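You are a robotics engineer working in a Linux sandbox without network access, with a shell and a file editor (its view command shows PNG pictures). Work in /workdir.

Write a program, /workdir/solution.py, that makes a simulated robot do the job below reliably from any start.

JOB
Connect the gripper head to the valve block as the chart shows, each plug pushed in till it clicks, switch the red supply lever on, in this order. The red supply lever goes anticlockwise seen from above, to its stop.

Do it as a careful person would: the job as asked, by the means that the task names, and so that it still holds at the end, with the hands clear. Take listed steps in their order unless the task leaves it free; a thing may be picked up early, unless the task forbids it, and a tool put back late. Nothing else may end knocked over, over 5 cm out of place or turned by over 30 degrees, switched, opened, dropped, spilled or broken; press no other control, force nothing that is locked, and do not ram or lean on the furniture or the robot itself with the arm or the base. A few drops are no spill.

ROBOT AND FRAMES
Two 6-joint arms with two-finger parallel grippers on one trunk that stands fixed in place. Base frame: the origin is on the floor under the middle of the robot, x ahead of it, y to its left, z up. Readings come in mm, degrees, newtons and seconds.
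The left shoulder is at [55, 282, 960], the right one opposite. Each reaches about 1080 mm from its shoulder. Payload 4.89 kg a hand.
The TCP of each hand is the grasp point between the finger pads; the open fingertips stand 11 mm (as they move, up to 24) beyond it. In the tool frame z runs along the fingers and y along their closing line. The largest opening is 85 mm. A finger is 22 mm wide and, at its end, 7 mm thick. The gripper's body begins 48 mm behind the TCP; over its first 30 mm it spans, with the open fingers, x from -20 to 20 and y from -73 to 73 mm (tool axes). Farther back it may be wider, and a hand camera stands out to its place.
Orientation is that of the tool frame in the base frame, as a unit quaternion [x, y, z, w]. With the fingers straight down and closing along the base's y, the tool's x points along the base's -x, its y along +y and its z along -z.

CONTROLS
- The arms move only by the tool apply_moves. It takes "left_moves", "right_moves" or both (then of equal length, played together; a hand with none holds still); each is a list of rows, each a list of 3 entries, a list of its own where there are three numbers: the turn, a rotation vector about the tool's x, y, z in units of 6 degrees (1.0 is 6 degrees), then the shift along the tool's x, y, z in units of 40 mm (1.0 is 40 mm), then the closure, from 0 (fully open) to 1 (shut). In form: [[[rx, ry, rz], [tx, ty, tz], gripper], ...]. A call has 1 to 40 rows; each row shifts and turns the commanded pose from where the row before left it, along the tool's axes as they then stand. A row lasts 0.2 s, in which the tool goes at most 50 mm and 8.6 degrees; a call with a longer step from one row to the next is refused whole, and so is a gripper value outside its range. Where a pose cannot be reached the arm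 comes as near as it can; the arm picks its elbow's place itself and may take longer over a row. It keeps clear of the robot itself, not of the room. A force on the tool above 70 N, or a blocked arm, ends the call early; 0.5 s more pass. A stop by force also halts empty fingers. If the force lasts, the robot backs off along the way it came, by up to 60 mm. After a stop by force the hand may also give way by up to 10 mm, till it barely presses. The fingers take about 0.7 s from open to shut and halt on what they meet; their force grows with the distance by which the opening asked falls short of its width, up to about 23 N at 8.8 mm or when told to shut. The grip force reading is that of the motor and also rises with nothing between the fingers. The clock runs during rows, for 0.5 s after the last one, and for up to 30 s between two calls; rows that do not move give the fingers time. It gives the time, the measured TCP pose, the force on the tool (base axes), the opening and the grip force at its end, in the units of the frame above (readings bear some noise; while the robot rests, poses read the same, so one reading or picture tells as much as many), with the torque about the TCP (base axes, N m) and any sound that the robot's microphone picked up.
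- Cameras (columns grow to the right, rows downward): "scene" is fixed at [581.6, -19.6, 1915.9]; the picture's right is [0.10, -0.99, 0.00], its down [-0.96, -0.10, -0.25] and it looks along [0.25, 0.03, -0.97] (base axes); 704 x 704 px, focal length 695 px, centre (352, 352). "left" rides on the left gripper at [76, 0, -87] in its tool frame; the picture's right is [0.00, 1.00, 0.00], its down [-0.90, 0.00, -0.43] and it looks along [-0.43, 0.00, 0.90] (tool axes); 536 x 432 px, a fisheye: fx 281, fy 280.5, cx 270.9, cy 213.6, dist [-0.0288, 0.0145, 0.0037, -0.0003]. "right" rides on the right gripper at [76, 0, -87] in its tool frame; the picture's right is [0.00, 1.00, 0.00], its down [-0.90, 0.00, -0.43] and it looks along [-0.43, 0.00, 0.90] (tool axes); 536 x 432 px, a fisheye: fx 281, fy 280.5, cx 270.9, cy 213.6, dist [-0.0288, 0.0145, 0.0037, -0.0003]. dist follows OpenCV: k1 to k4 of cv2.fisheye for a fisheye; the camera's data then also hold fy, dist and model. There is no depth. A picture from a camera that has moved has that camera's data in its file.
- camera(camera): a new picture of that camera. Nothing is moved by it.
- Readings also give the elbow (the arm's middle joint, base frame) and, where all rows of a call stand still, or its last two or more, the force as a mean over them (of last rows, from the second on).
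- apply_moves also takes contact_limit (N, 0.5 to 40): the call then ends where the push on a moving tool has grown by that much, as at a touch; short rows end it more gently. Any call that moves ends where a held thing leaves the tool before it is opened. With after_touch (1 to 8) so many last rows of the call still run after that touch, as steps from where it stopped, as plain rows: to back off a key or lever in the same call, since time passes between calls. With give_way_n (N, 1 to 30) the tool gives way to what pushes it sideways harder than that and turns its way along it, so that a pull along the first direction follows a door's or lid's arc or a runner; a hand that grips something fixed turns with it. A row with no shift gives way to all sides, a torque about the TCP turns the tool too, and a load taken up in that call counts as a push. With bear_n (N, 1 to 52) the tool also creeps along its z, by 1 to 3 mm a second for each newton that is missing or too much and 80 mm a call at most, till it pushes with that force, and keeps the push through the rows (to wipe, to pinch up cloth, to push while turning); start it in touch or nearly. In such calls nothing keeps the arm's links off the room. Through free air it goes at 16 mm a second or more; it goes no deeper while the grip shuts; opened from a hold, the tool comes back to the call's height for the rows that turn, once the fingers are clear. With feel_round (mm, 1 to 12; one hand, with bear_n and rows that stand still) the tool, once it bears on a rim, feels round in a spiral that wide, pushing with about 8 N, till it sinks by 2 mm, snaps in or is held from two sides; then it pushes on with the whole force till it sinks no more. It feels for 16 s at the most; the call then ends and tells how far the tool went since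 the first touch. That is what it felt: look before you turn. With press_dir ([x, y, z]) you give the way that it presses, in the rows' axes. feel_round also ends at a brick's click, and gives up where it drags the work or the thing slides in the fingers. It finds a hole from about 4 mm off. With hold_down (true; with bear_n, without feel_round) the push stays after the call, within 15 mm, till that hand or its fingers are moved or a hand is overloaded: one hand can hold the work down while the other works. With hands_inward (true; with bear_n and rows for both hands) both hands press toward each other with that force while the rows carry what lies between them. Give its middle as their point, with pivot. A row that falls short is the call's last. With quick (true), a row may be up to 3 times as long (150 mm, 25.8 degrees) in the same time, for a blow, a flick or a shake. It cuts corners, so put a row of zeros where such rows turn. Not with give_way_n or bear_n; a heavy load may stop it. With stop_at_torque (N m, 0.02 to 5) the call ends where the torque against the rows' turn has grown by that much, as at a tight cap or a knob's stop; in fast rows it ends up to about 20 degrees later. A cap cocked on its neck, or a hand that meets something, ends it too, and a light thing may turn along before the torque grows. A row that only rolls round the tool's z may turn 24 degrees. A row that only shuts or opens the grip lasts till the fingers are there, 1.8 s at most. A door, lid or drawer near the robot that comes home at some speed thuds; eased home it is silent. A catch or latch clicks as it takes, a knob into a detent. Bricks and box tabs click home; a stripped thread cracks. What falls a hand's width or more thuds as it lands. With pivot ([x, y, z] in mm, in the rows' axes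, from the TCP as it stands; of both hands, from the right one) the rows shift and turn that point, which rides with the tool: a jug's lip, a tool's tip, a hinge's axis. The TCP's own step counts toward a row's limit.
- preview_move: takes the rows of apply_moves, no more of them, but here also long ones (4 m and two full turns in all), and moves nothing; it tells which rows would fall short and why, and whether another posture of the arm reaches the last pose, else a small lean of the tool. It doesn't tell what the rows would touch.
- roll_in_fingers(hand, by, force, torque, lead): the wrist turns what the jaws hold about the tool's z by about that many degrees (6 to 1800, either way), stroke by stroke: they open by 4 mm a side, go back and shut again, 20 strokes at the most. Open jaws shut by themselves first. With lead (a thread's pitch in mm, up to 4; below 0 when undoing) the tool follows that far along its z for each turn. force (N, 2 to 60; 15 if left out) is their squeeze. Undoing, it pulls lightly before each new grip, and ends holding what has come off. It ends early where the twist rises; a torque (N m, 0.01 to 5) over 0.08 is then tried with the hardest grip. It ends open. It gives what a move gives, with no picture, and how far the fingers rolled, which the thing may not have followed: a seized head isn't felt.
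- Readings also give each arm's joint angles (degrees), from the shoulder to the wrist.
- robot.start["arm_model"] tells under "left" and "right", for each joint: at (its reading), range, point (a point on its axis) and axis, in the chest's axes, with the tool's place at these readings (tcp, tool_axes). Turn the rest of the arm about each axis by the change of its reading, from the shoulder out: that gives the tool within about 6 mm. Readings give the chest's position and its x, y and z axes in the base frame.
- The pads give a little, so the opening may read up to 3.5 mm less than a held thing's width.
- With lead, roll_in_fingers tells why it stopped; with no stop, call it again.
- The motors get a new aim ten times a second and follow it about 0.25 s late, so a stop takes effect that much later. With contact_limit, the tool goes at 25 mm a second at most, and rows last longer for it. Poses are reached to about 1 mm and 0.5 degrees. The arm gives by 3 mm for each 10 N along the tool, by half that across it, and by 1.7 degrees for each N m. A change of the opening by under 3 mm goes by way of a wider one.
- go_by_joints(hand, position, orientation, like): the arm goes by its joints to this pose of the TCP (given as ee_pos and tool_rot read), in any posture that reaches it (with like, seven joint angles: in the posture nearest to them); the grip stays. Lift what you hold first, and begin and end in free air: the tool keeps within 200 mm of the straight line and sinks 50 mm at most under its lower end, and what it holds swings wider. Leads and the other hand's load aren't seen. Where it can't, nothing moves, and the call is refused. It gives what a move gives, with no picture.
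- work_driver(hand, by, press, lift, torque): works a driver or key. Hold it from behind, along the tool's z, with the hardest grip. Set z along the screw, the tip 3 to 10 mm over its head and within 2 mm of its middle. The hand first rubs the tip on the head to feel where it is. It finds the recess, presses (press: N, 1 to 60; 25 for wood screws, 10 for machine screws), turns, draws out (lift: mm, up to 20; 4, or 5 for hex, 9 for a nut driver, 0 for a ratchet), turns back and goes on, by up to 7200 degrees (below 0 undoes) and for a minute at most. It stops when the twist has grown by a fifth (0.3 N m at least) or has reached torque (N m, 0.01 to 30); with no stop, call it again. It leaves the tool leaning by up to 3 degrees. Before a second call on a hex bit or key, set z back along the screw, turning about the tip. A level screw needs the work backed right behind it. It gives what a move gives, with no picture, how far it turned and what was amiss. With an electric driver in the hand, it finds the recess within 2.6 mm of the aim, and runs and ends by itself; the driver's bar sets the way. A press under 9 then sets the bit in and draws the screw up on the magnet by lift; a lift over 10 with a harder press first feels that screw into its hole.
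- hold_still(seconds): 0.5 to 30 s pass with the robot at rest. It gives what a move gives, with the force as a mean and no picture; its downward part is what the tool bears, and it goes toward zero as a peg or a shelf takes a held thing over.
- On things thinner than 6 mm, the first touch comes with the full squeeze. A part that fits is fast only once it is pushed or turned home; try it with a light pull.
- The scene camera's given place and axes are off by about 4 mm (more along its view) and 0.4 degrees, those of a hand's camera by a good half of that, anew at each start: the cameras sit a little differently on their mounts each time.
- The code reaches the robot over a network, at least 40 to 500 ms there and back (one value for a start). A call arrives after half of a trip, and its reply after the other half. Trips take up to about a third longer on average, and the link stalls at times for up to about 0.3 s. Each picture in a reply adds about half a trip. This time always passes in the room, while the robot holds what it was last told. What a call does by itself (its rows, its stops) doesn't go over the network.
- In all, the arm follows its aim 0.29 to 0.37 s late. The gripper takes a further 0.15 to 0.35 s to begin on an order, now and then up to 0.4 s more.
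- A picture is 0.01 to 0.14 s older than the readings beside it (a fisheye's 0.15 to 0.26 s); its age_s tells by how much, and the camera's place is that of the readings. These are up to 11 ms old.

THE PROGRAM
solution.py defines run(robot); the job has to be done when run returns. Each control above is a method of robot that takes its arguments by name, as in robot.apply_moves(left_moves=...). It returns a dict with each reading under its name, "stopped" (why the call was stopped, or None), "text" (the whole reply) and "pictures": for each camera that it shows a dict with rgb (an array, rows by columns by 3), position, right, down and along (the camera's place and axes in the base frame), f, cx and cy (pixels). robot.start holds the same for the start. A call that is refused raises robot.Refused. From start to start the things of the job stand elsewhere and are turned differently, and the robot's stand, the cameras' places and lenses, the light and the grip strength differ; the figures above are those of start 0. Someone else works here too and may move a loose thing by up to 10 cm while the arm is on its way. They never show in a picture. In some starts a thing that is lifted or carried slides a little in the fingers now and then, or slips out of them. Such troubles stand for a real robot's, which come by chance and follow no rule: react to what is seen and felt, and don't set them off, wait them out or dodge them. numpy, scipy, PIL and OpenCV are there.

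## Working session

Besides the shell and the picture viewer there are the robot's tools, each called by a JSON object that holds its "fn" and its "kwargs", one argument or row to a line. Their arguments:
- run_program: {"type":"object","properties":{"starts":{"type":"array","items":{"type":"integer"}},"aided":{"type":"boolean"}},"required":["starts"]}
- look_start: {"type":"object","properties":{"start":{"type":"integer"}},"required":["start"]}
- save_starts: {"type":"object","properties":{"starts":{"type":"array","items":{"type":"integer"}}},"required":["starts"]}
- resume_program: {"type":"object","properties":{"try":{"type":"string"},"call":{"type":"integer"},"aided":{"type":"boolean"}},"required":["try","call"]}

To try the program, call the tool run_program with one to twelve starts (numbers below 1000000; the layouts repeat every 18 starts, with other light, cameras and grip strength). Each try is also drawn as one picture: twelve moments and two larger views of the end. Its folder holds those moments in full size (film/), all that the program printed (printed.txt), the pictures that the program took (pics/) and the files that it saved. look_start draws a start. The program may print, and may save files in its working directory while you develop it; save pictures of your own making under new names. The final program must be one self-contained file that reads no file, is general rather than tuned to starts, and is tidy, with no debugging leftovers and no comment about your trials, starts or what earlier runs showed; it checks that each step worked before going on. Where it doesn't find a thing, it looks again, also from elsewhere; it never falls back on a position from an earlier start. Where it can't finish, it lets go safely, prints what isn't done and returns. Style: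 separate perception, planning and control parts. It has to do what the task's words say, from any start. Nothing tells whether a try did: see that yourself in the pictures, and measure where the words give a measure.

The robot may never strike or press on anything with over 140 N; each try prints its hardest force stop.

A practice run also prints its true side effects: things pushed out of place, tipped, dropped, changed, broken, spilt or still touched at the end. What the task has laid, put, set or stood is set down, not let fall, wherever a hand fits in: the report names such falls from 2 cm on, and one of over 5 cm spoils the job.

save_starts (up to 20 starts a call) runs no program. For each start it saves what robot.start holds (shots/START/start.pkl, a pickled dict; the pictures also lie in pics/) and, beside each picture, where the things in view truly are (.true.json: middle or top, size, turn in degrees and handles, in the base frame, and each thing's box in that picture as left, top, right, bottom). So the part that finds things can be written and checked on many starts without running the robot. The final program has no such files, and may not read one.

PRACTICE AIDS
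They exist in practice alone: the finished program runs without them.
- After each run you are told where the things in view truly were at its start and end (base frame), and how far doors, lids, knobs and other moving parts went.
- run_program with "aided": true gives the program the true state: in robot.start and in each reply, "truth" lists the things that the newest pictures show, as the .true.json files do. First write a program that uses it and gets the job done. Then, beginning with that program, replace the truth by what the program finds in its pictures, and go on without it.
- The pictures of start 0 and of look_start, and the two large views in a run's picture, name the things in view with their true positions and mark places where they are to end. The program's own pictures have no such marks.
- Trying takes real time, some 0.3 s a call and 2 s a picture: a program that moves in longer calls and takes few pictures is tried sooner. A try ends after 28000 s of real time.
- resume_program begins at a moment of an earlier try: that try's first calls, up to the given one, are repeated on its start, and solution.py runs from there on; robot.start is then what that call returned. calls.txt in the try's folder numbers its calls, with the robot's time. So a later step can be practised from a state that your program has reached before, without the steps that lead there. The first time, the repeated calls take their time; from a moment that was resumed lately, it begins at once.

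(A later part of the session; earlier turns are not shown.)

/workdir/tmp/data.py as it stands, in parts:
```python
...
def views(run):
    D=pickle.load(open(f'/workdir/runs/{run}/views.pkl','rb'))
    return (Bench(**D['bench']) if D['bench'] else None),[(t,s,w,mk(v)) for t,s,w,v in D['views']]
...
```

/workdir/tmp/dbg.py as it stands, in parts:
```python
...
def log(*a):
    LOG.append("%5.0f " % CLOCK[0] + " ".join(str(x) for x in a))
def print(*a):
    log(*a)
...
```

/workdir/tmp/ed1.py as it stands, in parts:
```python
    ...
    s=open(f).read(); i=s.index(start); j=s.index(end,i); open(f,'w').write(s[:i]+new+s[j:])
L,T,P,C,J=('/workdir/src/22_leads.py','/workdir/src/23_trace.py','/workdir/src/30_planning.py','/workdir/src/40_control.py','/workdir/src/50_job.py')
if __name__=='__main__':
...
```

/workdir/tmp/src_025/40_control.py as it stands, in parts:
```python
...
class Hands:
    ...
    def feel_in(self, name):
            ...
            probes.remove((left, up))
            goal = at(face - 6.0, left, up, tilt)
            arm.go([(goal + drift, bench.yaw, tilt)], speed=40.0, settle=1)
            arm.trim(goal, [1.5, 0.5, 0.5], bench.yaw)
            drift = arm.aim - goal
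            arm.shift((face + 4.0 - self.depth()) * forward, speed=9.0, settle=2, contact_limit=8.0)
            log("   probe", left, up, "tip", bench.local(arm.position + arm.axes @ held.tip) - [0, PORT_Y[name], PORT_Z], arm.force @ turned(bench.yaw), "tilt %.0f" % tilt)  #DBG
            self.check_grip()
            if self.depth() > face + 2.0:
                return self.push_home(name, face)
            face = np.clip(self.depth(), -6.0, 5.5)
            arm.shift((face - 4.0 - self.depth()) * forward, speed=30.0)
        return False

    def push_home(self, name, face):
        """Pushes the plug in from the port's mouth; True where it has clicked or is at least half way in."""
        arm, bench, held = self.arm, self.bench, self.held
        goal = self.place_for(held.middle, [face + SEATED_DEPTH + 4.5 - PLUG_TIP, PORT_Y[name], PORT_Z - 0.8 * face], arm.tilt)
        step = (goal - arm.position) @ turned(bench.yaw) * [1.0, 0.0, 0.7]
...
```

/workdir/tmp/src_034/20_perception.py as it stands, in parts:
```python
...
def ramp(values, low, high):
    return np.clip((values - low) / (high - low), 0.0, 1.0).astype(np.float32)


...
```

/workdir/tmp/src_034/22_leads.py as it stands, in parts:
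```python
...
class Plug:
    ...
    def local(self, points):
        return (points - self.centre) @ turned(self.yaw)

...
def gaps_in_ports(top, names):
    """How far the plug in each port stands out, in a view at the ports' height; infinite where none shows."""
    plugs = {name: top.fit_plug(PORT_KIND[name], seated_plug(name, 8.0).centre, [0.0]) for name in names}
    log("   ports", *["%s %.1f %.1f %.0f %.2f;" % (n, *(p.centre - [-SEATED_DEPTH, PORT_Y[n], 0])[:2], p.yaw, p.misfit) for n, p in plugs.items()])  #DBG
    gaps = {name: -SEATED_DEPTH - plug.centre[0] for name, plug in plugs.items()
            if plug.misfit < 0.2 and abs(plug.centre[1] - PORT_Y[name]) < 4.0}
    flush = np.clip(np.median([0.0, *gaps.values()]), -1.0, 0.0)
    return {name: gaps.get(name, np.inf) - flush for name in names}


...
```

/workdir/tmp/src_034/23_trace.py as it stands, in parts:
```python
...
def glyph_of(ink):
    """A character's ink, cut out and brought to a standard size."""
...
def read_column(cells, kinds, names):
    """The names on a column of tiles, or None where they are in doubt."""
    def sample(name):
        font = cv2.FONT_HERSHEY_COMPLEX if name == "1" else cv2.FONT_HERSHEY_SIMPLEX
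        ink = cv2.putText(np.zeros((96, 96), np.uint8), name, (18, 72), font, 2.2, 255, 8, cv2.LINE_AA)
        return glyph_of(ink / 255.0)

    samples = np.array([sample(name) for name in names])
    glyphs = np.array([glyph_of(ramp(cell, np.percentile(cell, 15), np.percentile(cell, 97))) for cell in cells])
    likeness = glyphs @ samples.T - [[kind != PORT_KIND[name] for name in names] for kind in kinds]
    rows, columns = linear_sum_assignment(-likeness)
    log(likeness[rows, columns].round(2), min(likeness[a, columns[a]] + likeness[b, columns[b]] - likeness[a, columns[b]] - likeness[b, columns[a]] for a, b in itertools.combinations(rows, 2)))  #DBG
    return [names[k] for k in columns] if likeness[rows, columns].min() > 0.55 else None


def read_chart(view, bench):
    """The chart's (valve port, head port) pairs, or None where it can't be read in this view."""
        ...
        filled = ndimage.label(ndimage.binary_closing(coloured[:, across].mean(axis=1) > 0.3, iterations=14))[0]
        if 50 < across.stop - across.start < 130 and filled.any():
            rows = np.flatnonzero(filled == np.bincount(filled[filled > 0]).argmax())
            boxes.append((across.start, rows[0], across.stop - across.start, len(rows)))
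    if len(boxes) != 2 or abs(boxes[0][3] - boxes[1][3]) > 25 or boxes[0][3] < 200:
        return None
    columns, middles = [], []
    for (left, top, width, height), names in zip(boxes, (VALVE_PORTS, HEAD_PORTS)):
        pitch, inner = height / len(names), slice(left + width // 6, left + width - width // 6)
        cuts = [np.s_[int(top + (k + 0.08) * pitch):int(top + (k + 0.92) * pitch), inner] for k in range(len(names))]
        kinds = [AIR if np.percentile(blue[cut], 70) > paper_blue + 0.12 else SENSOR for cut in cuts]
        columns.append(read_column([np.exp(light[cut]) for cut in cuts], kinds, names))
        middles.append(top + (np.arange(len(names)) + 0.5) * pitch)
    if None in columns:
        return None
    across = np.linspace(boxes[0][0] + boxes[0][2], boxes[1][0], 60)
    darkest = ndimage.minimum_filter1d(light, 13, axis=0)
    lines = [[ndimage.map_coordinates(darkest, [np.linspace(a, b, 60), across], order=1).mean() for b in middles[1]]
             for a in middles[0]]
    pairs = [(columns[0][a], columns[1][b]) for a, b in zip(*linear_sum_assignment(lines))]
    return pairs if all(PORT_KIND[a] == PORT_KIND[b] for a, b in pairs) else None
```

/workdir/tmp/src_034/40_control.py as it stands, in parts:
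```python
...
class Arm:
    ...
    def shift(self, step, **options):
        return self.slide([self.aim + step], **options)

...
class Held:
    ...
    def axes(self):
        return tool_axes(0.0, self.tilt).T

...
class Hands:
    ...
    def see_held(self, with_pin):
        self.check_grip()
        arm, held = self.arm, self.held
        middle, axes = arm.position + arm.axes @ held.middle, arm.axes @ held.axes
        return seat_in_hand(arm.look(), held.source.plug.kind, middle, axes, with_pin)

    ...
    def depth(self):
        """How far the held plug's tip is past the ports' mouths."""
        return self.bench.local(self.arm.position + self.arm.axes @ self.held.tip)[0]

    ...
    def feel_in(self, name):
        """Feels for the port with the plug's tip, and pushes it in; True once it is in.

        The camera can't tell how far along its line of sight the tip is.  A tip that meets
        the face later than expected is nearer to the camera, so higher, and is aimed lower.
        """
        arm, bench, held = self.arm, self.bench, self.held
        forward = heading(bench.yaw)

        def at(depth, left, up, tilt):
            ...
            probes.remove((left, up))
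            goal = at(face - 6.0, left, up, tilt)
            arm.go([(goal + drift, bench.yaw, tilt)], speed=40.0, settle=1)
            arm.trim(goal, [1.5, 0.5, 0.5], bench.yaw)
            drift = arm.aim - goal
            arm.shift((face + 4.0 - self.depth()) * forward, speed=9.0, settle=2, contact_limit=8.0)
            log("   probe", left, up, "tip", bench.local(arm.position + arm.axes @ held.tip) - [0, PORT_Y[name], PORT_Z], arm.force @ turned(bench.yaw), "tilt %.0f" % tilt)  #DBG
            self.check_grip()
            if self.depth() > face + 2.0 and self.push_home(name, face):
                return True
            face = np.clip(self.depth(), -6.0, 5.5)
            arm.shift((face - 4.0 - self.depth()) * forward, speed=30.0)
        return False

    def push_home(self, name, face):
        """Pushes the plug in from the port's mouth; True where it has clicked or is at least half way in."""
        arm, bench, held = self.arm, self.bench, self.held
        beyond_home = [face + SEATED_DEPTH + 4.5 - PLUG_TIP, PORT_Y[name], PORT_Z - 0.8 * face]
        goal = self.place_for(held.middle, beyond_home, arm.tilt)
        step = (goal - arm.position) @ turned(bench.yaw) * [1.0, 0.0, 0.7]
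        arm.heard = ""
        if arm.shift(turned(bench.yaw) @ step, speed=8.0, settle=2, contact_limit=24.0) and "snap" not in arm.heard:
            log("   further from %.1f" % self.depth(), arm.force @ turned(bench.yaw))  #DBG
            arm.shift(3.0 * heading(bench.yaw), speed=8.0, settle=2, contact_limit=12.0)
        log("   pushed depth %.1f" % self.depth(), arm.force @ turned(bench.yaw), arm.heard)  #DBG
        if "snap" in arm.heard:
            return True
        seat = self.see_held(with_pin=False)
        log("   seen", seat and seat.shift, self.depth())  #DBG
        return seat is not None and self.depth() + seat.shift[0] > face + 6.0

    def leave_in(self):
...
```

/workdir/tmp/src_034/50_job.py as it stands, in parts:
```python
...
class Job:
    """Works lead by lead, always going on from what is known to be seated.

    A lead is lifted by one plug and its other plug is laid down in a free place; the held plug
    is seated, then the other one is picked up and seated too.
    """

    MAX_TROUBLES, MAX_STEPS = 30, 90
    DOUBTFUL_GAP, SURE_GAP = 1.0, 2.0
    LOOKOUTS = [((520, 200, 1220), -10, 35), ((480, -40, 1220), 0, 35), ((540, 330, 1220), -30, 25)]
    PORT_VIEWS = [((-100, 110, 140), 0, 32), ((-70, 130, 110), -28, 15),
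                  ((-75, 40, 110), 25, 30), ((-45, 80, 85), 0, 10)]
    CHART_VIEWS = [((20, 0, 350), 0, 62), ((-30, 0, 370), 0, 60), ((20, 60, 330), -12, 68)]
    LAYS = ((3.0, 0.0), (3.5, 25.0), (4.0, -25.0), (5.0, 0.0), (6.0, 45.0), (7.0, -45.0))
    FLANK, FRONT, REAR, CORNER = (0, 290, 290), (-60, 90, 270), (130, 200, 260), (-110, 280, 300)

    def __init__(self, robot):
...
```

View /workdir/tmp/z.png

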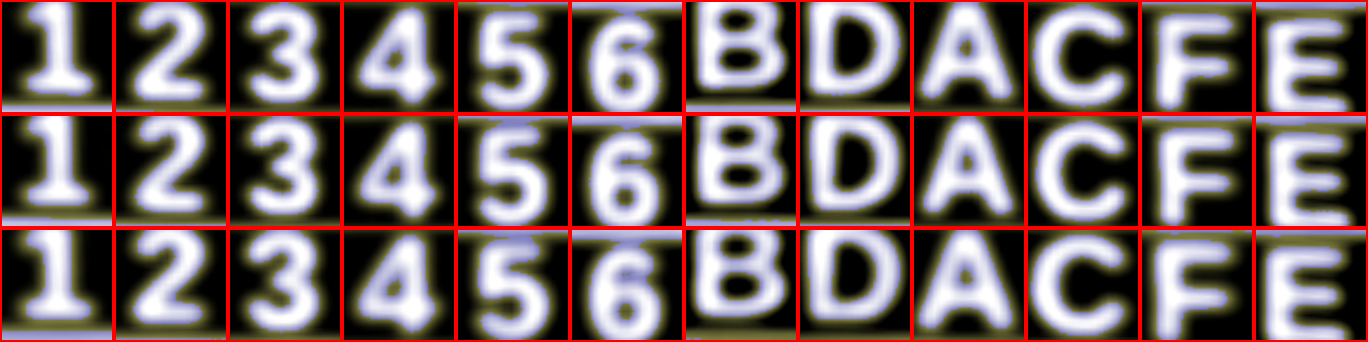

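```bash
cd /workdir; python3 - <<'E'
def sub(p,a,b):
    s=open(p).read(); assert s.count(a)==1,(p,a,s.count(a)); open(p,'w').write(s.replace(a,b))
T='src/23_trace.py'; C='src/40_control.py'; J='src/50_job.py'
sub(T,'''        pitch, inner = height / len(names), slice(left + width // 6, left + width - width // 6)
        cuts = [np.s_[int(top + (k + 0.08) * pitch):int(top + (k + 0.92) * pitch), inner] for k in range(len(names))]
''','''        pitch, inner = height / (len(names) - 0.2), slice(left + width // 6, left + width - width // 6)
        cuts = [np.s_[int(top + k * pitch):int(top + (k + 0.8) * pitch), inner] for k in range(len(names))]
''')
sub(T,'middles.append(top + (np.arange(len(names)) + 0.5) * pitch)','middles.append(top + (np.arange(len(names)) + 0.4) * pitch)')
sub(T,'''    glyphs = np.array([glyph_of(ramp(cell, np.percentile(cell, 15), np.percentile(cell, 97))) for cell in cells])
''','''    inks = [cell - cell.min(axis=1, keepdims=True) for cell in cells]
    glyphs = np.array([glyph_of(ramp(ink, *np.percentile(ink, [15, 97]))) for ink in inks])
''')
sub(C,'''            if self.depth() > face + 2.0 and self.push_home(name, face):
                return True
''','''            if self.depth() > face + 2.0:
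                if self.push_home(name, face):
                    return True
                seat = self.see_held(with_pin=False)
                log("   seen", seat and seat.shift, self.depth())  #DBG
                if seat and self.depth() + seat.shift[0] > face + 6.0:
                    return True
                if not seat or seat.shift[0] < -4.0:
                    return False
''')
sub(C,'''"""Pushes the plug in from the port's mouth; True where it has clicked or is at least half way in."""''','''"""Pushes the plug in from the port's mouth; True where it has clicked."""''')
sub(C,'''        if "snap" in arm.heard:
            return True
        seat = self.see_held(with_pin=False)
        log("   seen", seat and seat.shift, self.depth())  #DBG
        return seat is not None and self.depth() + seat.shift[0] > face + 6.0
''','''        return "snap" in arm.heard
''')
sub(C,'''pushes it in; True once it is in.''','''pushes it in; True once it has clicked or is half way in.''')
sub(J,'DOUBTFUL_GAP, SURE_GAP = 1.0, 2.0','DOUBTFUL_GAP, SURE_GAP = 0.6, 2.0')
sub('src/22_leads.py','-1.0, 0.0)\n    return {name: gaps','-1.5, 0.0)\n    return {name: gaps')
E
./build.sh tmp/dbg.py; cd tmp; cat > c7.py <<'E'
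from data import *
import os
L=[]; lib.log=lambda *a:L.append(a)
n=0;bad=0;S=[]
for f in sorted(glob.glob('/workdir/runs/0[23]*/views.pkl')):
    r=f.split('/')[-2]
    try: B,V=views(r)
    except Exception: continue
    if not B: continue
    for t,s,w,v in V[:25]:
        if v.axes[2,2]>-0.72 and v.position[2]<1150 and B.local(v.position)[0]>-150:
            L.clear(); p=read_chart(v,B); n+=1
            ok=p and ''.join(a+b for a,b in p)=='1B2D3A4C5F6E'
            if L: S.append((min(x[0].min() for x in L),min(x[1] for x in L)))
            if not ok: bad+=1; print(r,t,s,p,L)
print(n,bad,np.percentile(S,[0,5,50],axis=0))
E
python3 c7.py
```

```text
020_start17 85.7 right None []
021_start21 71.0 right None []
022_start39 174.1 right None []
022_start48 66.9 right None []
022_start53 167.8 right None []
025_start53 174.1 left None []
026_start56 166.5 right None []
026_start56 194.5 right None []
026_start62 57.4 right None []
027_start66 63.3 right None []
027_start70 164.6 right None []
027_start71 162.2 left None []
027_start74 176.4 right None []
027_start77 236.9 right None []
028_start12612 54.9 right None []
028_start19816 155.3 right None []
028_start21617 164.3 left None []
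028_start5408 52.2 right None []
031_start300006 61.6 left None []
031_start306102 70.7 right None []
031_start308140 204.3 right None []
034_start653795 57.6 left None []
034_start913325 169.5 right None []
118 23 [[0.63 0.16]
 [0.76 0.2 ]
 [0.81 0.24]]
```

```bash
cd /workdir/tmp; sed -i 's/and v.position\[2\]<1150/and 1030<v.position[2]<1150/' c7.py; python3 c7.py; grep -E "chart|LEAD" ../runs/031_start300006/log.txt ../runs/034_start653795/log.txt | tr -s ' ' | awk -F: '$2+0<70' | cut -c1-150
```

```text
94 0 [[0.63 0.16]
 [0.76 0.2 ]
 [0.81 0.24]]
../runs/031_start300006/log.txt: 57 The chart says: 1-B, 2-D, 3-A, 4-C, 5-F, 6-E
../runs/031_start300006/log.txt: 57 LEAD x left [183.9 282.3 7. ] yaw -1 tilt 20 twist 0 cost 0.7 plugs 12
../runs/034_start653795/log.txt: 54 The chart says: 1-B, 2-D, 3-A, 4-C, 5-F, 6-E
../runs/034_start653795/log.txt: 54 LEAD x left [-47.9 168. 7. ] yaw 32 tilt 20 twist 0 cost 1.6 plugs 11
```

{"fn": "run_program", "kwargs": {
  "starts": [809154,480280,654128,375471,615666,841479,689690,574787,819412,548265,444859,523709]
}}

```text
start 809154: the program ran to its end; ended at 1011 s after 417 calls; force stops 0; side effects: none; picture: runs/035_start809154/film.png
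truly, at the start (base frame, mm): blue air line middle [668.0, 420.0, 728.0]; air coupling middle [812.0, 366.0, 737.0], turned -117.0 degrees; air coupling middle [735.0, 370.0, 737.0], turned -117.0 degrees; blue air line middle [843.0, 243.0, 733.0]; air coupling middle [996.0, 253.0, 737.0], turned -91.0 degrees; air coupling middle [926.0, 223.0, 737.0], turned -91.0 degrees; blue air line middle [680.0, 275.0, 734.0]; air coupling middle [817.0, 206.0, 737.0], turned -122.0 degrees; air coupling middle [741.0, 216.0, 737.0], turned -121.0 degrees; blue air line middle [869.0, -387.0, 733.0]; air coupling middle [934.0, -333.0, 737.0], turned -62.0 degrees; air coupling middle [1011.0, -328.0, 737.0], turned -62.0 degrees; grey sensor lead middle [912.0, -274.0, 733.0]; sensor plug middle [988.0, -221.0, 737.0], turned -115.0 degrees; sensor plug middle [1038.0, -279.0, 737.0], turned -115.0 degrees; grey sensor lead middle [686.0, -464.0, 733.0]
truly, at the end (base frame, mm): blue air line middle [714.0, -15.0, 754.0]; air coupling middle [802.0, -123.0, 775.0], turned -90.0 degrees; air coupling middle [802.0, 63.0, 775.0], turned -90.0 degrees; blue air line middle [713.0, -12.0, 751.0]; air coupling middle [802.0, 131.0, 775.0], turned -90.0 degrees; air coupling middle [802.0, -157.0, 775.0], turned 89.0 degrees; blue air line middle [721.0, 50.0, 755.0]; air coupling middle [801.0, -89.0, 775.0], turned -90.0 degrees; air coupling middle [802.0, 165.0, 775.0], turned -89.0 degrees; blue air line middle [711.0, 0.0, 756.0]; air coupling middle [802.0, -55.0, 775.0], turned -90.0 degrees; air coupling middle [802.0, 97.0, 775.0], turned -90.0 degrees; grey sensor lead middle [724.0, -135.0, 768.0]; sensor plug middle [802.0, -191.0, 775.0], turned -91.0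 degrees; sensor plug middle [802.0, -5.0, 774.0], turned -90.0 degrees; grey sensor lead middle [708.0, -86.0, 751.0]
1011.0 0  1011 Done: all leads are connected and the supply is on.

start 480280: the program ran to its end; ended at 1105 s after 475 calls; force stops 0; side effects: none; picture: runs/035_start480280/film.png
truly, at the start (base frame, mm): blue air line middle [674.0, 371.0, 733.0]; air coupling middle [828.0, 376.0, 737.0], turned -93.0 degrees; air coupling middle [756.0, 348.0, 737.0], turned -93.0 degrees; blue air line middle [706.0, 283.0, 733.0]; air coupling middle [852.0, 330.0, 737.0], turned -77.0 degrees; air coupling middle [791.0, 284.0, 737.0], turned -77.0 degrees; blue air line middle [825.0, 352.0, 735.0]; air coupling middle [948.0, 272.0, 737.0], turned -116.0 degrees; air coupling middle [871.0, 275.0, 737.0], turned -116.0 degrees; blue air line middle [733.0, -331.0, 733.0]; air coupling middle [814.0, -304.0, 737.0], turned -84.0 degrees; air coupling middle [887.0, -328.0, 737.0], turned -84.0 degrees; grey sensor lead middle [831.0, -270.0, 735.0]; sensor plug middle [909.0, -270.0, 737.0], turned -92.0 degrees; sensor plug middle [978.0, -305.0, 737.0], turned -92.0 degrees; grey sensor lead middle [847.0, -377.0, 733.0]
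truly, at the end (base frame, mm): blue air line middle [706.0, -3.0, 760.0]; air coupling middle [802.0, 97.0, 775.0], turned -90.0 degrees; air coupling middle [801.0, -55.0, 776.0], turned 93.0 degrees; blue air line middle [709.0, -49.0, 761.0]; air coupling middle [802.0, 63.0, 775.0], turned -89.0 degrees; air coupling middle [802.0, -123.0, 775.0], turned 89.0 degrees; blue air line middle [722.0, 34.0, 755.0]; air coupling middle [802.0, -89.0, 775.0], turned -90.0 degrees; air coupling middle [802.0, 165.0, 775.0], turned -90.0 degrees; blue air line middle [725.0, -20.0, 755.0]; air coupling middle [802.0, 131.0, 775.0], turned 90.0 degrees; air coupling middle [802.0, -157.0, 775.0], turned -90.0 degrees; grey sensor lead middle [712.0, -86.0, 749.0]; sensor plug middle [802.0, 29.0, 774.0], turned 89.0 degrees; sensor plug middle [802.0, -225.0, 775.0], turned -90.0 degrees; grey sensor lead middle [713.0, -118.0, 753.0]
1104.7 0  1105 Done: all leads are connected and the supply is on.

start 654128: the program ran to its end; ended at 788 s after 372 calls; force stops 0; side effects: none; picture: runs/035_start654128/film.png
truly, at the start (base frame, mm): blue air line middle [809.0, 375.0, 733.0]; air coupling middle [963.0, 378.0, 737.0], turned -94.0 degrees; air coupling middle [891.0, 351.0, 737.0], turned -94.0 degrees; blue air line middle [848.0, 329.0, 733.0]; air coupling middle [1001.0, 307.0, 737.0], turned -109.0 degrees; air coupling middle [925.0, 300.0, 737.0], turned -109.0 degrees; blue air line middle [637.0, 150.0, 732.0]; air coupling middle [782.0, 202.0, 737.0], turned -75.0 degrees; air coupling middle [722.0, 154.0, 737.0], turned -75.0 degrees; blue air line middle [698.0, -330.0, 733.0]; air coupling middle [761.0, -274.0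, 737.0], turned -61.0 degrees; air coupling middle [838.0, -266.0, 737.0], turned -61.0 degrees; grey sensor lead middle [767.0, -405.0, 733.0]; sensor plug middle [843.0, -366.0, 737.0], turned -75.0 degrees; sensor plug middle [918.0, -377.0, 737.0], turned -75.0 degrees; grey sensor lead middle [703.0, -464.0, 733.0]
truly, at the end (base frame, mm): blue air line middle [711.0, 44.0, 755.0]; air coupling middle [802.0, -55.0, 775.0], turned -90.0 degrees; air coupling middle [802.0, 97.0, 775.0], turned -90.0 degrees; blue air line middle [712.0, -50.0, 754.0]; air coupling middle [802.0, 63.0, 775.0], turned -90.0 degrees; air coupling middle [802.0, -123.0, 775.0], turned 89.0 degrees; blue air line middle [722.0, -8.0, 755.0]; air coupling middle [802.0, -157.0, 775.0], turned -91.0 degrees; air coupling middle [802.0, 131.0, 775.0], turned -90.0 degrees; blue air line middle [711.0, 30.0, 760.0]; air coupling middle [802.0, -89.0, 775.0], turned -90.0 degrees; air coupling middle [802.0, 165.0, 775.0], turned -90.0 degrees; grey sensor lead middle [707.0, -105.0, 761.0]; sensor plug middle [802.0, -225.0, 775.0], turned 90.0 degrees; sensor plug middle [802.0, 29.0, 775.0], turned -91.0 degrees; grey sensor lead middle [713.0, -75.0, 757.0]
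787.5 0   788 Done: all leads are connected and the supply is on.

start 375471: the program ran to its end; ended at 822 s after 337 calls; force stops 0; side effects: none; picture: runs/035_start375471/film.png
truly, at the start (base frame, mm): blue air line middle [854.0, 407.0, 732.0]; air coupling middle [1006.0, 387.0, 737.0], turned -102.0 degrees; air coupling middle [931.0, 372.0, 737.0], turned -102.0 degrees; blue air line middle [756.0, 338.0, 733.0]; air coupling middle [908.0, 316.0, 737.0], turned -103.0 degrees; air coupling middle [833.0, 301.0, 737.0], turned -103.0 degrees; blue air line middle [697.0, 234.0, 733.0]; air coupling middle [850.0, 228.0, 737.0], turned -97.0 degrees; air coupling middle [777.0, 205.0, 737.0], turned -97.0 degrees; blue air line middle [888.0, -324.0, 733.0]; air coupling middle [953.0, -269.0, 737.0], turned -62.0 degrees; air coupling middle [1029.0, -264.0, 737.0], turned -62.0 degrees; grey sensor lead middle [860.0, -444.0, 734.0]; sensor plug middle [929.0, -395.0, 737.0], turned -67.0 degrees; sensor plug middle [1006.0, -397.0, 737.0], turned -67.0 degrees; grey sensor lead middle [712.0, -466.0, 733.0]
truly, at the end (base frame, mm): blue air line middle [712.0, -7.0, 754.0]; air coupling middle [802.0, 131.0, 775.0], turned -90.0 degrees; air coupling middle [801.0, -157.0, 775.0], turned 89.0 degrees; blue air line middle [706.0, -4.0, 757.0]; air coupling middle [802.0, 97.0, 775.0], turned -90.0 degrees; air coupling middle [802.0, -55.0, 775.0], turned 90.0 degrees; blue air line middle [713.0, -17.0, 756.0]; air coupling middle [802.0, -123.0, 775.0], turned -91.0 degrees; air coupling middle [802.0, 63.0, 775.0], turned -90.0 degrees; blue air line middle [723.0, 47.0, 765.0]; air coupling middle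 [802.0, 165.0, 775.0], turned 90.0 degrees; air coupling middle [802.0, -89.0, 775.0], turned -90.0 degrees; grey sensor lead middle [703.0, -103.0, 762.0]; sensor plug middle [801.0, -225.0, 774.0], turned 91.0 degrees; sensor plug middle [802.0, 29.0, 775.0], turned -90.0 degrees; grey sensor lead middle [711.0, -117.0, 764.0]
821.7 0   822 Done: all leads are connected and the supply is on.

start 615666: the program ran to its end; ended at 834 s after 348 calls; force stops 0; side effects: none; picture: runs/035_start615666/film.png
truly, at the start (base frame, mm): blue air line middle [782.0, 425.0, 726.0]; air coupling middle [924.0, 367.0, 737.0], turned -119.0 degrees; air coupling middle [847.0, 373.0, 737.0], turned -119.0 degrees; blue air line middle [926.0, 233.0, 737.0]; air coupling middle [1067.0, 237.0, 737.0], turned -75.0 degrees; air coupling middle [1007.0, 189.0, 737.0], turned -75.0 degrees; blue air line middle [791.0, 215.0, 733.0]; air coupling middle [937.0, 263.0, 737.0], turned -76.0 degrees; air coupling middle [877.0, 217.0, 737.0], turned -76.0 degrees; blue air line middle [808.0, -296.0, 733.0]; air coupling middle [892.0, -281.0, 737.0], turned -93.0 degrees; air coupling middle [960.0, -315.0, 737.0], turned -93.0 degrees; grey sensor lead middle [899.0, -314.0, 733.0]; sensor plug middle [985.0, -277.0, 737.0], turned -110.0 degrees; sensor plug middle [1040.0, -330.0, 737.0], turned -110.0 degrees; grey sensor lead middle [778.0, -458.0, 733.0]
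truly, at the end (base frame, mm): blue air line middle [775.0, 10.0, 766.0]; air coupling middle [852.0, 97.0, 775.0], turned -90.0 degrees; air coupling middle [852.0, -55.0, 776.0], turned -90.0 degrees; blue air line middle [761.0, -12.0, 754.0]; air coupling middle [852.0, 131.0, 775.0], turned -90.0 degrees; air coupling middle [852.0, -157.0, 775.0], turned -90.0 degrees; blue air line middle [772.0, 24.0, 766.0]; air coupling middle [852.0, 165.0, 775.0], turned -90.0 degrees; air coupling middle [852.0, -89.0, 775.0], turned -90.0 degrees; blue air line middle [776.0, -19.0, 756.0]; air coupling middle [852.0, 63.0, 775.0], turned 91.0 degrees; air coupling middle [852.0, -123.0, 775.0], turned -90.0 degrees; grey sensor lead middle [758.0, -106.0, 750.0]; sensor plug middle [852.0, 29.0, 774.0], turned -90.0 degrees; sensor plug middle [852.0, -225.0, 775.0], turned -90.0 degrees; grey sensor lead middle [767.0, -108.0, 754.0]
834.4 0   834 Done: all leads are connected and the supply is on.

start 841479: the program ran to its end; ended at 917 s after 413 calls; force stops 0; side effects: none; picture: runs/035_start841479/film.png
truly, at the start (base frame, mm): blue air line middle [716.0, 415.0, 729.0]; air coupling middle [865.0, 377.0, 737.0], turned -111.0 degrees; air coupling middle [788.0, 372.0, 737.0], turned -111.0 degrees; blue air line middle [857.0, 230.0, 735.0]; air coupling middle [1004.0, 241.0, 737.0], turned -80.0 degrees; air coupling middle [940.0, 198.0, 737.0], turned -80.0 degrees; blue air line middle [688.0, 290.0, 733.0]; air coupling middle [822.0, 214.0, 737.0], turned -124.0 degrees; air coupling middle [746.0, 227.0, 737.0], turned -124.0 degrees; blue air line middle [870.0, -261.0, 735.0]; air coupling middle [949.0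, -219.0, 737.0], turned -91.0 degrees; air coupling middle [1018.0, -251.0, 737.0], turned -91.0 degrees; grey sensor lead middle [869.0, -418.0, 736.0]; sensor plug middle [933.0, -358.0, 737.0], turned -76.0 degrees; sensor plug middle [1008.0, -372.0, 737.0], turned -76.0 degrees; grey sensor lead middle [797.0, -405.0, 733.0]
truly, at the end (base frame, mm): blue air line middle [709.0, -13.0, 757.0]; air coupling middle [802.0, -123.0, 775.0], turned -90.0 degrees; air coupling middle [802.0, 63.0, 775.0], turned -91.0 degrees; blue air line middle [710.0, 45.0, 757.0]; air coupling middle [802.0, -55.0, 775.0], turned -90.0 degrees; air coupling middle [802.0, 97.0, 775.0], turned -90.0 degrees; blue air line middle [703.0, 27.0, 758.0]; air coupling middle [802.0, 165.0, 775.0], turned -90.0 degrees; air coupling middle [802.0, -89.0, 775.0], turned -90.0 degrees; blue air line middle [722.0, -27.0, 757.0]; air coupling middle [802.0, -157.0, 775.0], turned -90.0 degrees; air coupling middle [802.0, 131.0, 775.0], turned -91.0 degrees; grey sensor lead middle [703.0, -98.0, 753.0]; sensor plug middle [802.0, 29.0, 775.0], turned -90.0 degrees; sensor plug middle [801.0, -225.0, 774.0], turned -91.0 degrees; grey sensor lead middle [728.0, -104.0, 759.0]
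916.5 3   916 Done: all leads are connected and the supply is on.

start 689690: the program ran to its end; ended at 1061 s after 424 calls; force stops 0; side effects: none; picture: runs/035_start689690/film.png
truly, at the start (base frame, mm): blue air line middle [356.0, 141.0, 733.0]; air coupling middle [478.0, 234.0, 737.0], turned -57.0 degrees; air coupling middle [436.0, 170.0, 737.0], turned -57.0 degrees; blue air line middle [530.0, 184.0, 733.0]; air coupling middle [629.0, 302.0, 737.0], turned -45.0 degrees; air coupling middle [602.0, 231.0, 737.0], turned -45.0 degrees; blue air line middle [620.0, 136.0, 734.0]; air coupling middle [718.0, 229.0, 737.0], turned -30.0 degrees; air coupling middle [710.0, 153.0, 737.0], turned -30.0 degrees; blue air line middle [983.0, -242.0, 733.0]; air coupling middle [1003.0, -160.0, 737.0], turned -26.0 degrees; air coupling middle [1062.0, -110.0, 737.0], turned -26.0 degrees; grey sensor lead middle [889.0, -421.0, 733.0]; sensor plug middle [928.0, -345.0, 737.0], turned -40.0 degrees; sensor plug middle [996.0, -311.0, 737.0], turned -39.0 degrees; grey sensor lead middle [993.0, -441.0, 733.0]
truly, at the end (base frame, mm): blue air line middle [680.0, -127.0, 757.0]; air coupling middle [616.0, 23.0, 775.0], turned -44.0 degrees; air coupling middle [819.0, -181.0, 775.0], turned -45.0 degrees; blue air line middle [615.0, -88.0, 748.0]; air coupling middle [771.0, -133.0, 775.0], turned -45.0 degrees; air coupling middle [592.0, 47.0, 775.0], turned 135.0 degrees; blue air line middle [652.0, -135.0, 758.0]; air coupling middle [795.0, -157.0, 774.0], turned -45.0 degrees; air coupling middle [664.0, -25.0, 775.0], turned -45.0 degrees; blue air line middle [610.0, -98.0, 759.0]; air coupling middle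 [640.0, -1.0, 775.0], turned -45.0 degrees; air coupling middle [747.0, -109.0, 775.0], turned 135.0 degrees; grey sensor lead middle [698.0, -193.0, 764.0]; sensor plug middle [712.0, -74.0, 775.0], turned 135.0 degrees; sensor plug middle [843.0, -205.0, 774.0], turned 130.0 degrees; grey sensor lead middle [724.0, -192.0, 754.0]
1061.0 1  1061 Done: all leads are connected and the supply is on.

start 574787: the program ran to its end; ended at 1073 s after 458 calls; force stops 0; side effects: none; picture: runs/035_start574787/film.png
truly, at the start (base frame, mm): blue air line middle [382.0, 157.0, 733.0]; air coupling middle [512.0, 241.0, 737.0], turned -62.0 degrees; air coupling middle [465.0, 180.0, 737.0], turned -62.0 degrees; blue air line middle [560.0, 150.0, 733.0]; air coupling middle [696.0, 223.0, 737.0], turned -66.0 degrees; air coupling middle [644.0, 166.0, 737.0], turned -66.0 degrees; blue air line middle [548.0, -131.0, 733.0]; air coupling middle [594.0, 16.0, 737.0], turned -22.0 degrees; air coupling middle [597.0, -61.0, 737.0], turned -22.0 degrees; blue air line middle [956.0, -190.0, 735.0]; air coupling middle [990.0, -107.0, 737.0], turned -48.0 degrees; air coupling middle [1063.0, -83.0, 737.0], turned -48.0 degrees; grey sensor lead middle [950.0, -356.0, 733.0]; sensor plug middle [999.0, -286.0, 737.0], turned -48.0 degrees; sensor plug middle [1072.0, -262.0, 737.0], turned -48.0 degrees; grey sensor lead middle [946.0, -426.0, 733.0]
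truly, at the end (base frame, mm): blue air line middle [664.0, -134.0, 761.0]; air coupling middle [616.0, 23.0, 775.0], turned -44.0 degrees; air coupling middle [819.0, -181.0, 776.0], turned 138.0 degrees; blue air line middle [644.0, -141.0, 759.0]; air coupling middle [640.0, -1.0, 775.0], turned -45.0 degrees; air coupling middle [747.0, -108.0, 775.0], turned 135.0 degrees; blue air line middle [739.0, -165.0, 754.0]; air coupling middle [795.0, -156.0, 775.0], turned -45.0 degrees; air coupling middle [664.0, -25.0, 775.0], turned -45.0 degrees; blue air line middle [622.0, -91.0, 762.0]; air coupling middle [592.0, 47.0, 775.0], turned 136.0 degrees; air coupling middle [771.0, -132.0, 775.0], turned -45.0 degrees; grey sensor lead middle [706.0, -203.0, 751.0]; sensor plug middle [688.0, -49.0, 775.0], turned -45.0 degrees; sensor plug middle [868.0, -228.0, 775.0], turned -45.0 degrees; grey sensor lead middle [721.0, -190.0, 757.0]
1072.6 1  1073 Done: all leads are connected and the supply is on.

start 819412: the program ran to its end; ended at 888 s after 382 calls; force stops 0; side effects: none; picture: runs/035_start819412/film.png
truly, at the start (base frame, mm): blue air line middle [340.0, 144.0, 732.0]; air coupling middle [469.0, 228.0, 737.0], turned -62.0 degrees; air coupling middle [422.0, 167.0, 737.0], turned -62.0 degrees; blue air line middle [376.0, 71.0, 733.0]; air coupling middle [509.0, 149.0, 737.0], turned -64.0 degrees; air coupling middle [459.0, 91.0, 737.0], turned -64.0 degrees; blue air line middle [673.0, 88.0, 787.0]; air coupling middle [717.0, 189.0, 737.0], turned -14.0 degrees; air coupling middle [731.0, 114.0, 737.0], turned -14.0 degrees; blue air line middle [967.0, -345.0, 733.0]; air coupling middle [991.0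, -271.0, 737.0], turned -9.0 degrees; air coupling middle [1032.0, -207.0, 737.0], turned -9.0 degrees; grey sensor lead middle [962.0, -252.0, 733.0]; sensor plug middle [979.0, -169.0, 737.0], turned -24.0 degrees; sensor plug middle [1037.0, -118.0, 737.0], turned -24.0 degrees; grey sensor lead middle [955.0, -500.0, 733.0]
truly, at the end (base frame, mm): blue air line middle [659.0, -142.0, 758.0]; air coupling middle [795.0, -156.0, 775.0], turned -46.0 degrees; air coupling middle [664.0, -25.0, 775.0], turned -45.0 degrees; blue air line middle [651.0, -136.0, 753.0]; air coupling middle [616.0, 23.0, 775.0], turned -45.0 degrees; air coupling middle [819.0, -181.0, 775.0], turned 134.0 degrees; blue air line middle [613.0, -99.0, 761.0]; air coupling middle [747.0, -108.0, 775.0], turned -45.0 degrees; air coupling middle [639.0, -1.0, 775.0], turned -45.0 degrees; blue air line middle [619.0, -92.0, 762.0]; air coupling middle [592.0, 47.0, 775.0], turned 136.0 degrees; air coupling middle [771.0, -132.0, 775.0], turned -45.0 degrees; grey sensor lead middle [715.0, -219.0, 759.0]; sensor plug middle [843.0, -205.0, 774.0], turned -42.0 degrees; sensor plug middle [711.0, -74.0, 775.0], turned 135.0 degrees; grey sensor lead middle [723.0, -204.0, 757.0]
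888.0 0   888 Done: all leads are connected and the supply is on.

start 548265: the program ran to its end; ended at 859 s after 354 calls; force stops 0; side effects: none; picture: runs/035_start548265/film.png
truly, at the start (base frame, mm): blue air line middle [781.0, 386.0, 733.0]; air coupling middle [935.0, 388.0, 737.0], turned -94.0 degrees; air coupling middle [863.0, 362.0, 737.0], turned -94.0 degrees; blue air line middle [925.0, 373.0, 734.0]; air coupling middle [1047.0, 290.0, 737.0], turned -118.0 degrees; air coupling middle [970.0, 296.0, 737.0], turned -118.0 degrees; blue air line middle [778.0, 256.0, 733.0]; air coupling middle [930.0, 229.0, 737.0], turned -105.0 degrees; air coupling middle [854.0, 217.0, 737.0], turned -105.0 degrees; blue air line middle [856.0, -322.0, 733.0]; air coupling middle [935.0, -291.0, 737.0], turned -81.0 degrees; air coupling middle [1009.0, -310.0, 737.0], turned -81.0 degrees; grey sensor lead middle [838.0, -406.0, 733.0]; sensor plug middle [911.0, -382.0, 737.0], turned -61.0 degrees; sensor plug middle [987.0, -375.0, 737.0], turned -61.0 degrees; grey sensor lead middle [772.0, -449.0, 733.0]
truly, at the end (base frame, mm): blue air line middle [707.0, 46.0, 757.0]; air coupling middle [802.0, -89.0, 775.0], turned -90.0 degrees; air coupling middle [802.0, 165.0, 775.0], turned 90.0 degrees; blue air line middle [718.0, -4.0, 756.0]; air coupling middle [802.0, -157.0, 775.0], turned -90.0 degrees; air coupling middle [802.0, 131.0, 775.0], turned -90.0 degrees; blue air line middle [705.0, -5.0, 763.0]; air coupling middle [802.0, 97.0, 775.0], turned -90.0 degrees; air coupling middle [802.0, -55.0, 775.0], turned 89.0 degrees; blue air line middle [713.0, -9.0, 756.0]; air coupling middle [802.0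, 63.0, 775.0], turned 90.0 degrees; air coupling middle [802.0, -123.0, 775.0], turned -90.0 degrees; grey sensor lead middle [708.0, -85.0, 750.0]; sensor plug middle [802.0, 29.0, 775.0], turned -90.0 degrees; sensor plug middle [802.0, -225.0, 775.0], turned -90.0 degrees; grey sensor lead middle [712.0, -118.0, 757.0]
859.3 1   859 Done: all leads are connected and the supply is on.

start 444859: the program ran to its end; ended at 1385 s after 506 calls; force stops 0; side effects: none; picture: runs/035_start444859/film.png
truly, at the start (base frame, mm): blue air line middle [741.0, 369.0, 733.0]; air coupling middle [894.0, 388.0, 737.0], turned -88.0 degrees; air coupling middle [825.0, 353.0, 737.0], turned -88.0 degrees; blue air line middle [895.0, 396.0, 733.0]; air coupling middle [1040.0, 344.0, 737.0], turned -115.0 degrees; air coupling middle [963.0, 345.0, 737.0], turned -113.0 degrees; blue air line middle [717.0, 272.0, 733.0]; air coupling middle [866.0, 310.0, 737.0], turned -80.0 degrees; air coupling middle [803.0, 268.0, 737.0], turned -80.0 degrees; blue air line middle [948.0, -189.0, 735.0]; air coupling middle [1017.0, -125.0, 737.0], turned -119.0 degrees; air coupling middle [1063.0, -186.0, 737.0], turned -119.0 degrees; grey sensor lead middle [858.0, -330.0, 733.0]; sensor plug middle [940.0, -308.0, 737.0], turned -85.0 degrees; sensor plug middle [1012.0, -333.0, 737.0], turned -88.0 degrees; grey sensor lead middle [847.0, -375.0, 733.0]
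truly, at the end (base frame, mm): blue air line middle [762.0, 95.0, 752.0]; air coupling middle [852.0, -5.0, 775.0], turned -90.0 degrees; air coupling middle [852.0, 147.0, 775.0], turned -90.0 degrees; blue air line middle [765.0, 39.0, 751.0]; air coupling middle [852.0, -73.0, 775.0], turned -90.0 degrees; air coupling middle [852.0, 113.0, 775.0], turned -89.0 degrees; blue air line middle [765.0, 29.0, 749.0]; air coupling middle [852.0, 181.0, 775.0], turned -90.0 degrees; air coupling middle [852.0, -107.0, 775.0], turned -90.0 degrees; blue air line middle [783.0, 92.0, 764.0]; air coupling middle [852.0, -39.0, 775.0], turned 90.0 degrees; air coupling middle [852.0, 215.0, 775.0], turned -90.0 degrees; grey sensor lead middle [756.0, -55.0, 759.0]; sensor plug middle [852.0, -175.0, 775.0], turned 90.0 degrees; sensor plug middle [852.0, 79.0, 775.0], turned -90.0 degrees; grey sensor lead middle [765.0, -24.0, 755.0]
1384.4 2  1384 Done: all leads are connected and the supply is on.

start 523709: the program ran to its end; ended at 1031 s after 411 calls; force stops 0; side effects: none; picture: runs/035_start523709/film.png
truly, at the start (base frame, mm): blue air line middle [938.0, 134.0, 733.0]; air coupling middle [1087.0, 154.0, 737.0], turned -79.0 degrees; air coupling middle [1024.0, 110.0, 737.0], turned -79.0 degrees; blue air line middle [711.0, 192.0, 733.0]; air coupling middle [862.0, 222.0, 737.0], turned -83.0 degrees; air coupling middle [796.0, 183.0, 737.0], turned -83.0 degrees; blue air line middle [736.0, 8.0, 733.0]; air coupling middle [857.0, 103.0, 737.0], turned -57.0 degrees; air coupling middle [816.0, 39.0, 737.0], turned -57.0 degrees; blue air line middle [700.0, -367.0, 733.0]; air coupling middle [761.0, -308.0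, 737.0], turned -59.0 degrees; air coupling middle [837.0, -299.0, 737.0], turned -59.0 degrees; grey sensor lead middle [925.0, -354.0, 735.0]; sensor plug middle [1005.0, -303.0, 737.0], turned -119.0 degrees; sensor plug middle [1051.0, -364.0, 737.0], turned -119.0 degrees; grey sensor lead middle [770.0, -523.0, 733.0]
truly, at the end (base frame, mm): blue air line middle [779.0, -120.0, 762.0]; air coupling middle [852.0, 31.0, 775.0], turned -89.0 degrees; air coupling middle [852.0, -257.0, 775.0], turned -90.0 degrees; blue air line middle [761.0, -112.0, 767.0]; air coupling middle [852.0, -223.0, 775.0], turned -90.0 degrees; air coupling middle [852.0, -37.0, 775.0], turned -90.0 degrees; blue air line middle [743.0, -96.0, 747.0]; air coupling middle [852.0, -3.0, 775.0], turned -90.0 degrees; air coupling middle [852.0, -155.0, 775.0], turned -90.0 degrees; blue air line middle [762.0, -70.0, 760.0]; air coupling middle [852.0, -189.0, 775.0], turned -90.0 degrees; air coupling middle [852.0, 65.0, 775.0], turned -90.0 degrees; grey sensor lead middle [748.0, -209.0, 756.0]; sensor plug middle [852.0, -105.0, 774.0], turned -90.0 degrees; sensor plug middle [852.0, -291.0, 775.0], turned -90.0 degrees; grey sensor lead middle [761.0, -209.0, 758.0]
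1030.7 0  1031 Done: all leads are connected and the supply is on.
```

```bash
cd /workdir; rm -rf tmp/src_035; cp -r src tmp/src_035; tmp/sum.sh 035 | grep -E '^==|\*|NOSNAP' | cut -c1-150; for s in 480280 809154 375471 841479; do echo $s; grep -E " ports |pressed" runs/035_start$s/log.txt | tr -s ' ' | sed -E 's/(\w) (\S+) \S+ (\S+) \S+;/\1 \2 (\3)/g' | tail -8; done
```

```text
== 035_start375471
  * 768 pressed 1 gap 0.4 depth 11.8 [-18.6 0.4 2.9]
== 035_start444859
  * 86 STOP stopped in row 16 (left hand): the held thing left the tool; the commanded pose is now the measured one
  * 86 Trouble: the left arm's move ended early: stopped in row 16 (left hand): the held thing left the tool; the commanded pose is now the measured o
  * 890 DRAG right [ 84.2 -263.1 7. ] yaw 50 tilt 20 cost 2.3 to [-104.4 -372. 19. ]
  * 903 pinched 2.7 [ 0.1 0.3 -0.4]
  * 954 Trouble: the plug doesn't lie as it seemed to
1180 E1l (-148,-159) t10 c0.2 G(0.1,0.2,p-13.3,d0.026) G(0.1,0.2,p-12.8) [2.6 -0.9 0.8] P3.8/0.2 NOSNAP
  * 1223 seen [-0.2 -0.8 0. ] 3.817363349232945
  * 1286 pressed 5 gap 0.9 depth 12.3 [-16. 2.9 5.4]
  * 1325 pressed B gap 0.5 depth 11.9 [-17.4 -1.1 3.9]
== 035_start480280
623 E1r (-162,190) t10 c0.1 G(1.0,-0.4,p-15.3) [4.3 -0.5 1.1] + P16.4/-9.1 NOSNAP
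  * 666 seen [0.3 0.2 0. ] 16.414478164941993
  * 699 pressed 1 gap 1.1 depth 12.6 [-18.3 2.5 4.9] heard: snap
  * 1054 pressed 3 gap 1.4 depth 11.8 [-16.5 -1. 3.7]
== 035_start523709
  * 729 DRAG right [ -8.9 -261.8 7. ] yaw 129 tilt 20 cost 1.6 to [-141. -372. 19.]
  * 744 pinched 2.8 [0.1 0. 0.1]
== 035_start548265
  * 317 Trouble: the plug has slipped out of the fingers
  * 806 pressed C gap 0.5 depth 11.8 [-13.9 -0.3 1. ]
== 035_start574787
  * 714 DRAG right [ -13.7 -239.7 7. ] yaw 82 tilt 10 cost 3.4 to [-129.8 -372. 19. ]
  * 729 pinched 0.0 [1.4 0.9 3.4]
  * 729 Trouble: the fingers missed the cable
  * 760 DRAG right [ 18.4 -262.6 7. ] yaw 2 tilt 30 cost 6.4 to [-141. -372. 19.]
  * 770 pinched 2.8 [-0.2 0.1 -1. ]
  * 942 pressed C gap 2.4 depth 12.0 [-18.4 0.2 1.7]
  * 976 pressed 1 gap 1.2 depth 12.2 [-12.2 1.2 1. ]
  * 1020 pressed 4 gap 0.4 depth 12.2 [-9.8 0.8 0.6]
== 035_start615666
  * 780 pressed 1 gap 1.0 depth 12.1 [-17.1 2.9 4.2]
== 035_start654128
  * 672 pressed 5 gap 0.5 depth 12.7 [-9.3 1.7 0.6]
  * 697 pressed 6 gap 1.1 depth 12.4 [-13.4 0.6 1.5]
  * 740 pressed 1 gap 0.9 depth 12.3 [-16.1 2.2 2.5]
== 035_start689690
  * 394 STOP stopped in row 4 (right hand): the held thing left the tool; the commanded pose is now the measured one
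  * 394 Trouble: the right arm's move ended early: stopped in row 4 (right hand): the held thing left the tool; the commanded pose is now the measured
  * 656 DRAG right [ 2.9 -286.3 7. ] yaw 16 tilt 10 cost 1.2 to [-141. -372. 19.]
  * 666 pinched 3.0 [-0.6 0.4 0.7]
  * 941 pressed B gap 0.7 depth 11.8 [-15.8 2.8 3.8]
  * 973 pressed 5 gap 0.7 depth 12.3 [-12.2 2.7 1.2]
  * 1014 pressed 1 gap 0.8 depth 12.3 [-12.8 1.4 3.7]
== 035_start809154
246 EBl (-97,35) t10 c0.2 G(-0.2,-0.2,p-14.9) [2.8 -0.3 1.4] P3.7/-2.5 NOSNAP
  * 277 seen [ 0.5 -0.1 0. ] 3.712324129746655
  * 706 DRAG right [ 107.9 -278.1 7. ] yaw 40 tilt 10 cost 1.0 to [-109.8 -372. 19. ]
  * 718 pinched 2.8 [ 0.7 -0.1 -0.6]
  * 765 DRAG right [-122. -335.5 7. ] yaw 162 tilt 10 cost 0.9 to [ -90. -236.7 19. ]
  * 782 pinched 2.7 [0.7 0.3 1. ]
== 035_start819412
  * 673 DRAG right [ -6.6 -273. 7. ] yaw 18 tilt 10 cost 0.8 to [ -84.3 -372. 19. ]
  * 683 pinched 3.3 [ 0.2 -0.1 0.3]
== 035_start841479
  * 140 gauge None 13.9
  * 142 gauge None 13.9
  * 240 Trouble: the plug has slipped out of the fingers
378 E2r (-96,-334) t20 c2.1 G(-0.4,0.2,p-1.5) [-1. -0.3 1.] [-1.2 1.4 1.9] [-0.9 -1.3 -1.2] [1. 1.1 -1.4] [4.1 0.6 -1.] + P15.7/-17.9 NOSNAP
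  * 435 seen [-9.9 -0.3 0. ] 15.692840458954585
  * 440 Trouble: the plug has slid too far in the fingers
  * 532 Trouble: the plug has slipped out of the fingers
480280
 714 ports 1 1.0 (-2) 2 0.5 (1) 3 -0.4 (-1) 4 1.5 (0) 5 0.3 (-0) 6 0.7 (-1)
 1024 ports 1 0.7 (-2) 2 0.3 (0) 3 -1.0 (1) 4 0.3 (0) 5 0.1 (-0) 6 0.5 (-1)
 1033 ports A 0.1 (1) B 0.5 (1) C 0.3 (-0) D 0.5 (-1) E 0.5 (-1) F 0.5 (-1)
 1042 ports 1 0.7 (-2) 2 0.4 (1) 3 -1.1 (0) 4 0.3 (-0) 5 0.2 (0) 6 0.5 (-1)
 1054 pressed 3 gap 1.4 depth 11.8 [-16.5 -1. 3.7] 
 1067 ports 1 1.1 (-2) 2 1.0 (0) 3 0.9 (0) 4 1.0 (1) 5 0.7 (-0) 6 1.0 (-1)
 1070 ports 1 0.7 (-2) 2 0.3 (0) 3 0.3 (0) 4 0.4 (1) 5 0.2 (-0) 6 0.6 (-1)
 1079 ports A -0.1 (2) B 0.4 (0) C 0.3 (-0) D 0.2 (-0) E 0.5 (-1) F 0.5 (-1)
809154
 974 ports A 0.4 (2) B 0.2 (-0) C 0.1 (-0) D 0.3 (-2) E 0.9 (-1) F 0.9 (-2)
 983 ports 1 0.6 (-1) 2 0.7 (0) 3 0.5 (0) 4 0.7 (0) 5 0.3 (-0) 6 0.5 (-2)
375471
 747 ports A 0.7 (1) B 0.6 (-0) C 0.3 (0) D 0.1 (-1) E 0.9 (-1) F 0.6 (-2)
 756 ports 1 0.3 (-1) 2 0.9 (0) 3 0.7 (-1) 4 1.0 (0) 5 1.0 (0) 6 1.1 (-2)
 758 ports 1 0.2 (-1) 2 0.6 (1) 3 0.6 (-0) 4 0.8 (0) 5 0.8 (-0) 6 1.0 (-3)
 768 pressed 1 gap 0.4 depth 11.8 [-18.6 0.4 2.9] 
 781 ports 1 0.6 (-1) 2 0.6 (0) 3 0.6 (0) 4 0.7 (0) 5 0.8 (-0) 6 1.1 (-2)
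 784 ports 1 0.5 (-1) 2 0.7 (0) 3 0.5 (-0) 4 0.9 (0) 5 0.7 (0) 6 1.0 (-3)
 793 ports A 0.6 (1) B 0.5 (0) C 0.2 (-0) D 0.1 (-0) E 0.8 (-1) F 0.6 (-2)
841479
 881 ports 1 1.0 (-1) 2 1.1 (0) 3 1.3 (-0) 4 0.7 (0) 5 1.3 (-0) 6 1.7 (-1)
 889 ports A 0.6 (3) B 0.9 (0) C 0.7 (0) D 0.7 (-1) E 0.5 (-1) F 0.3 (-2)
```

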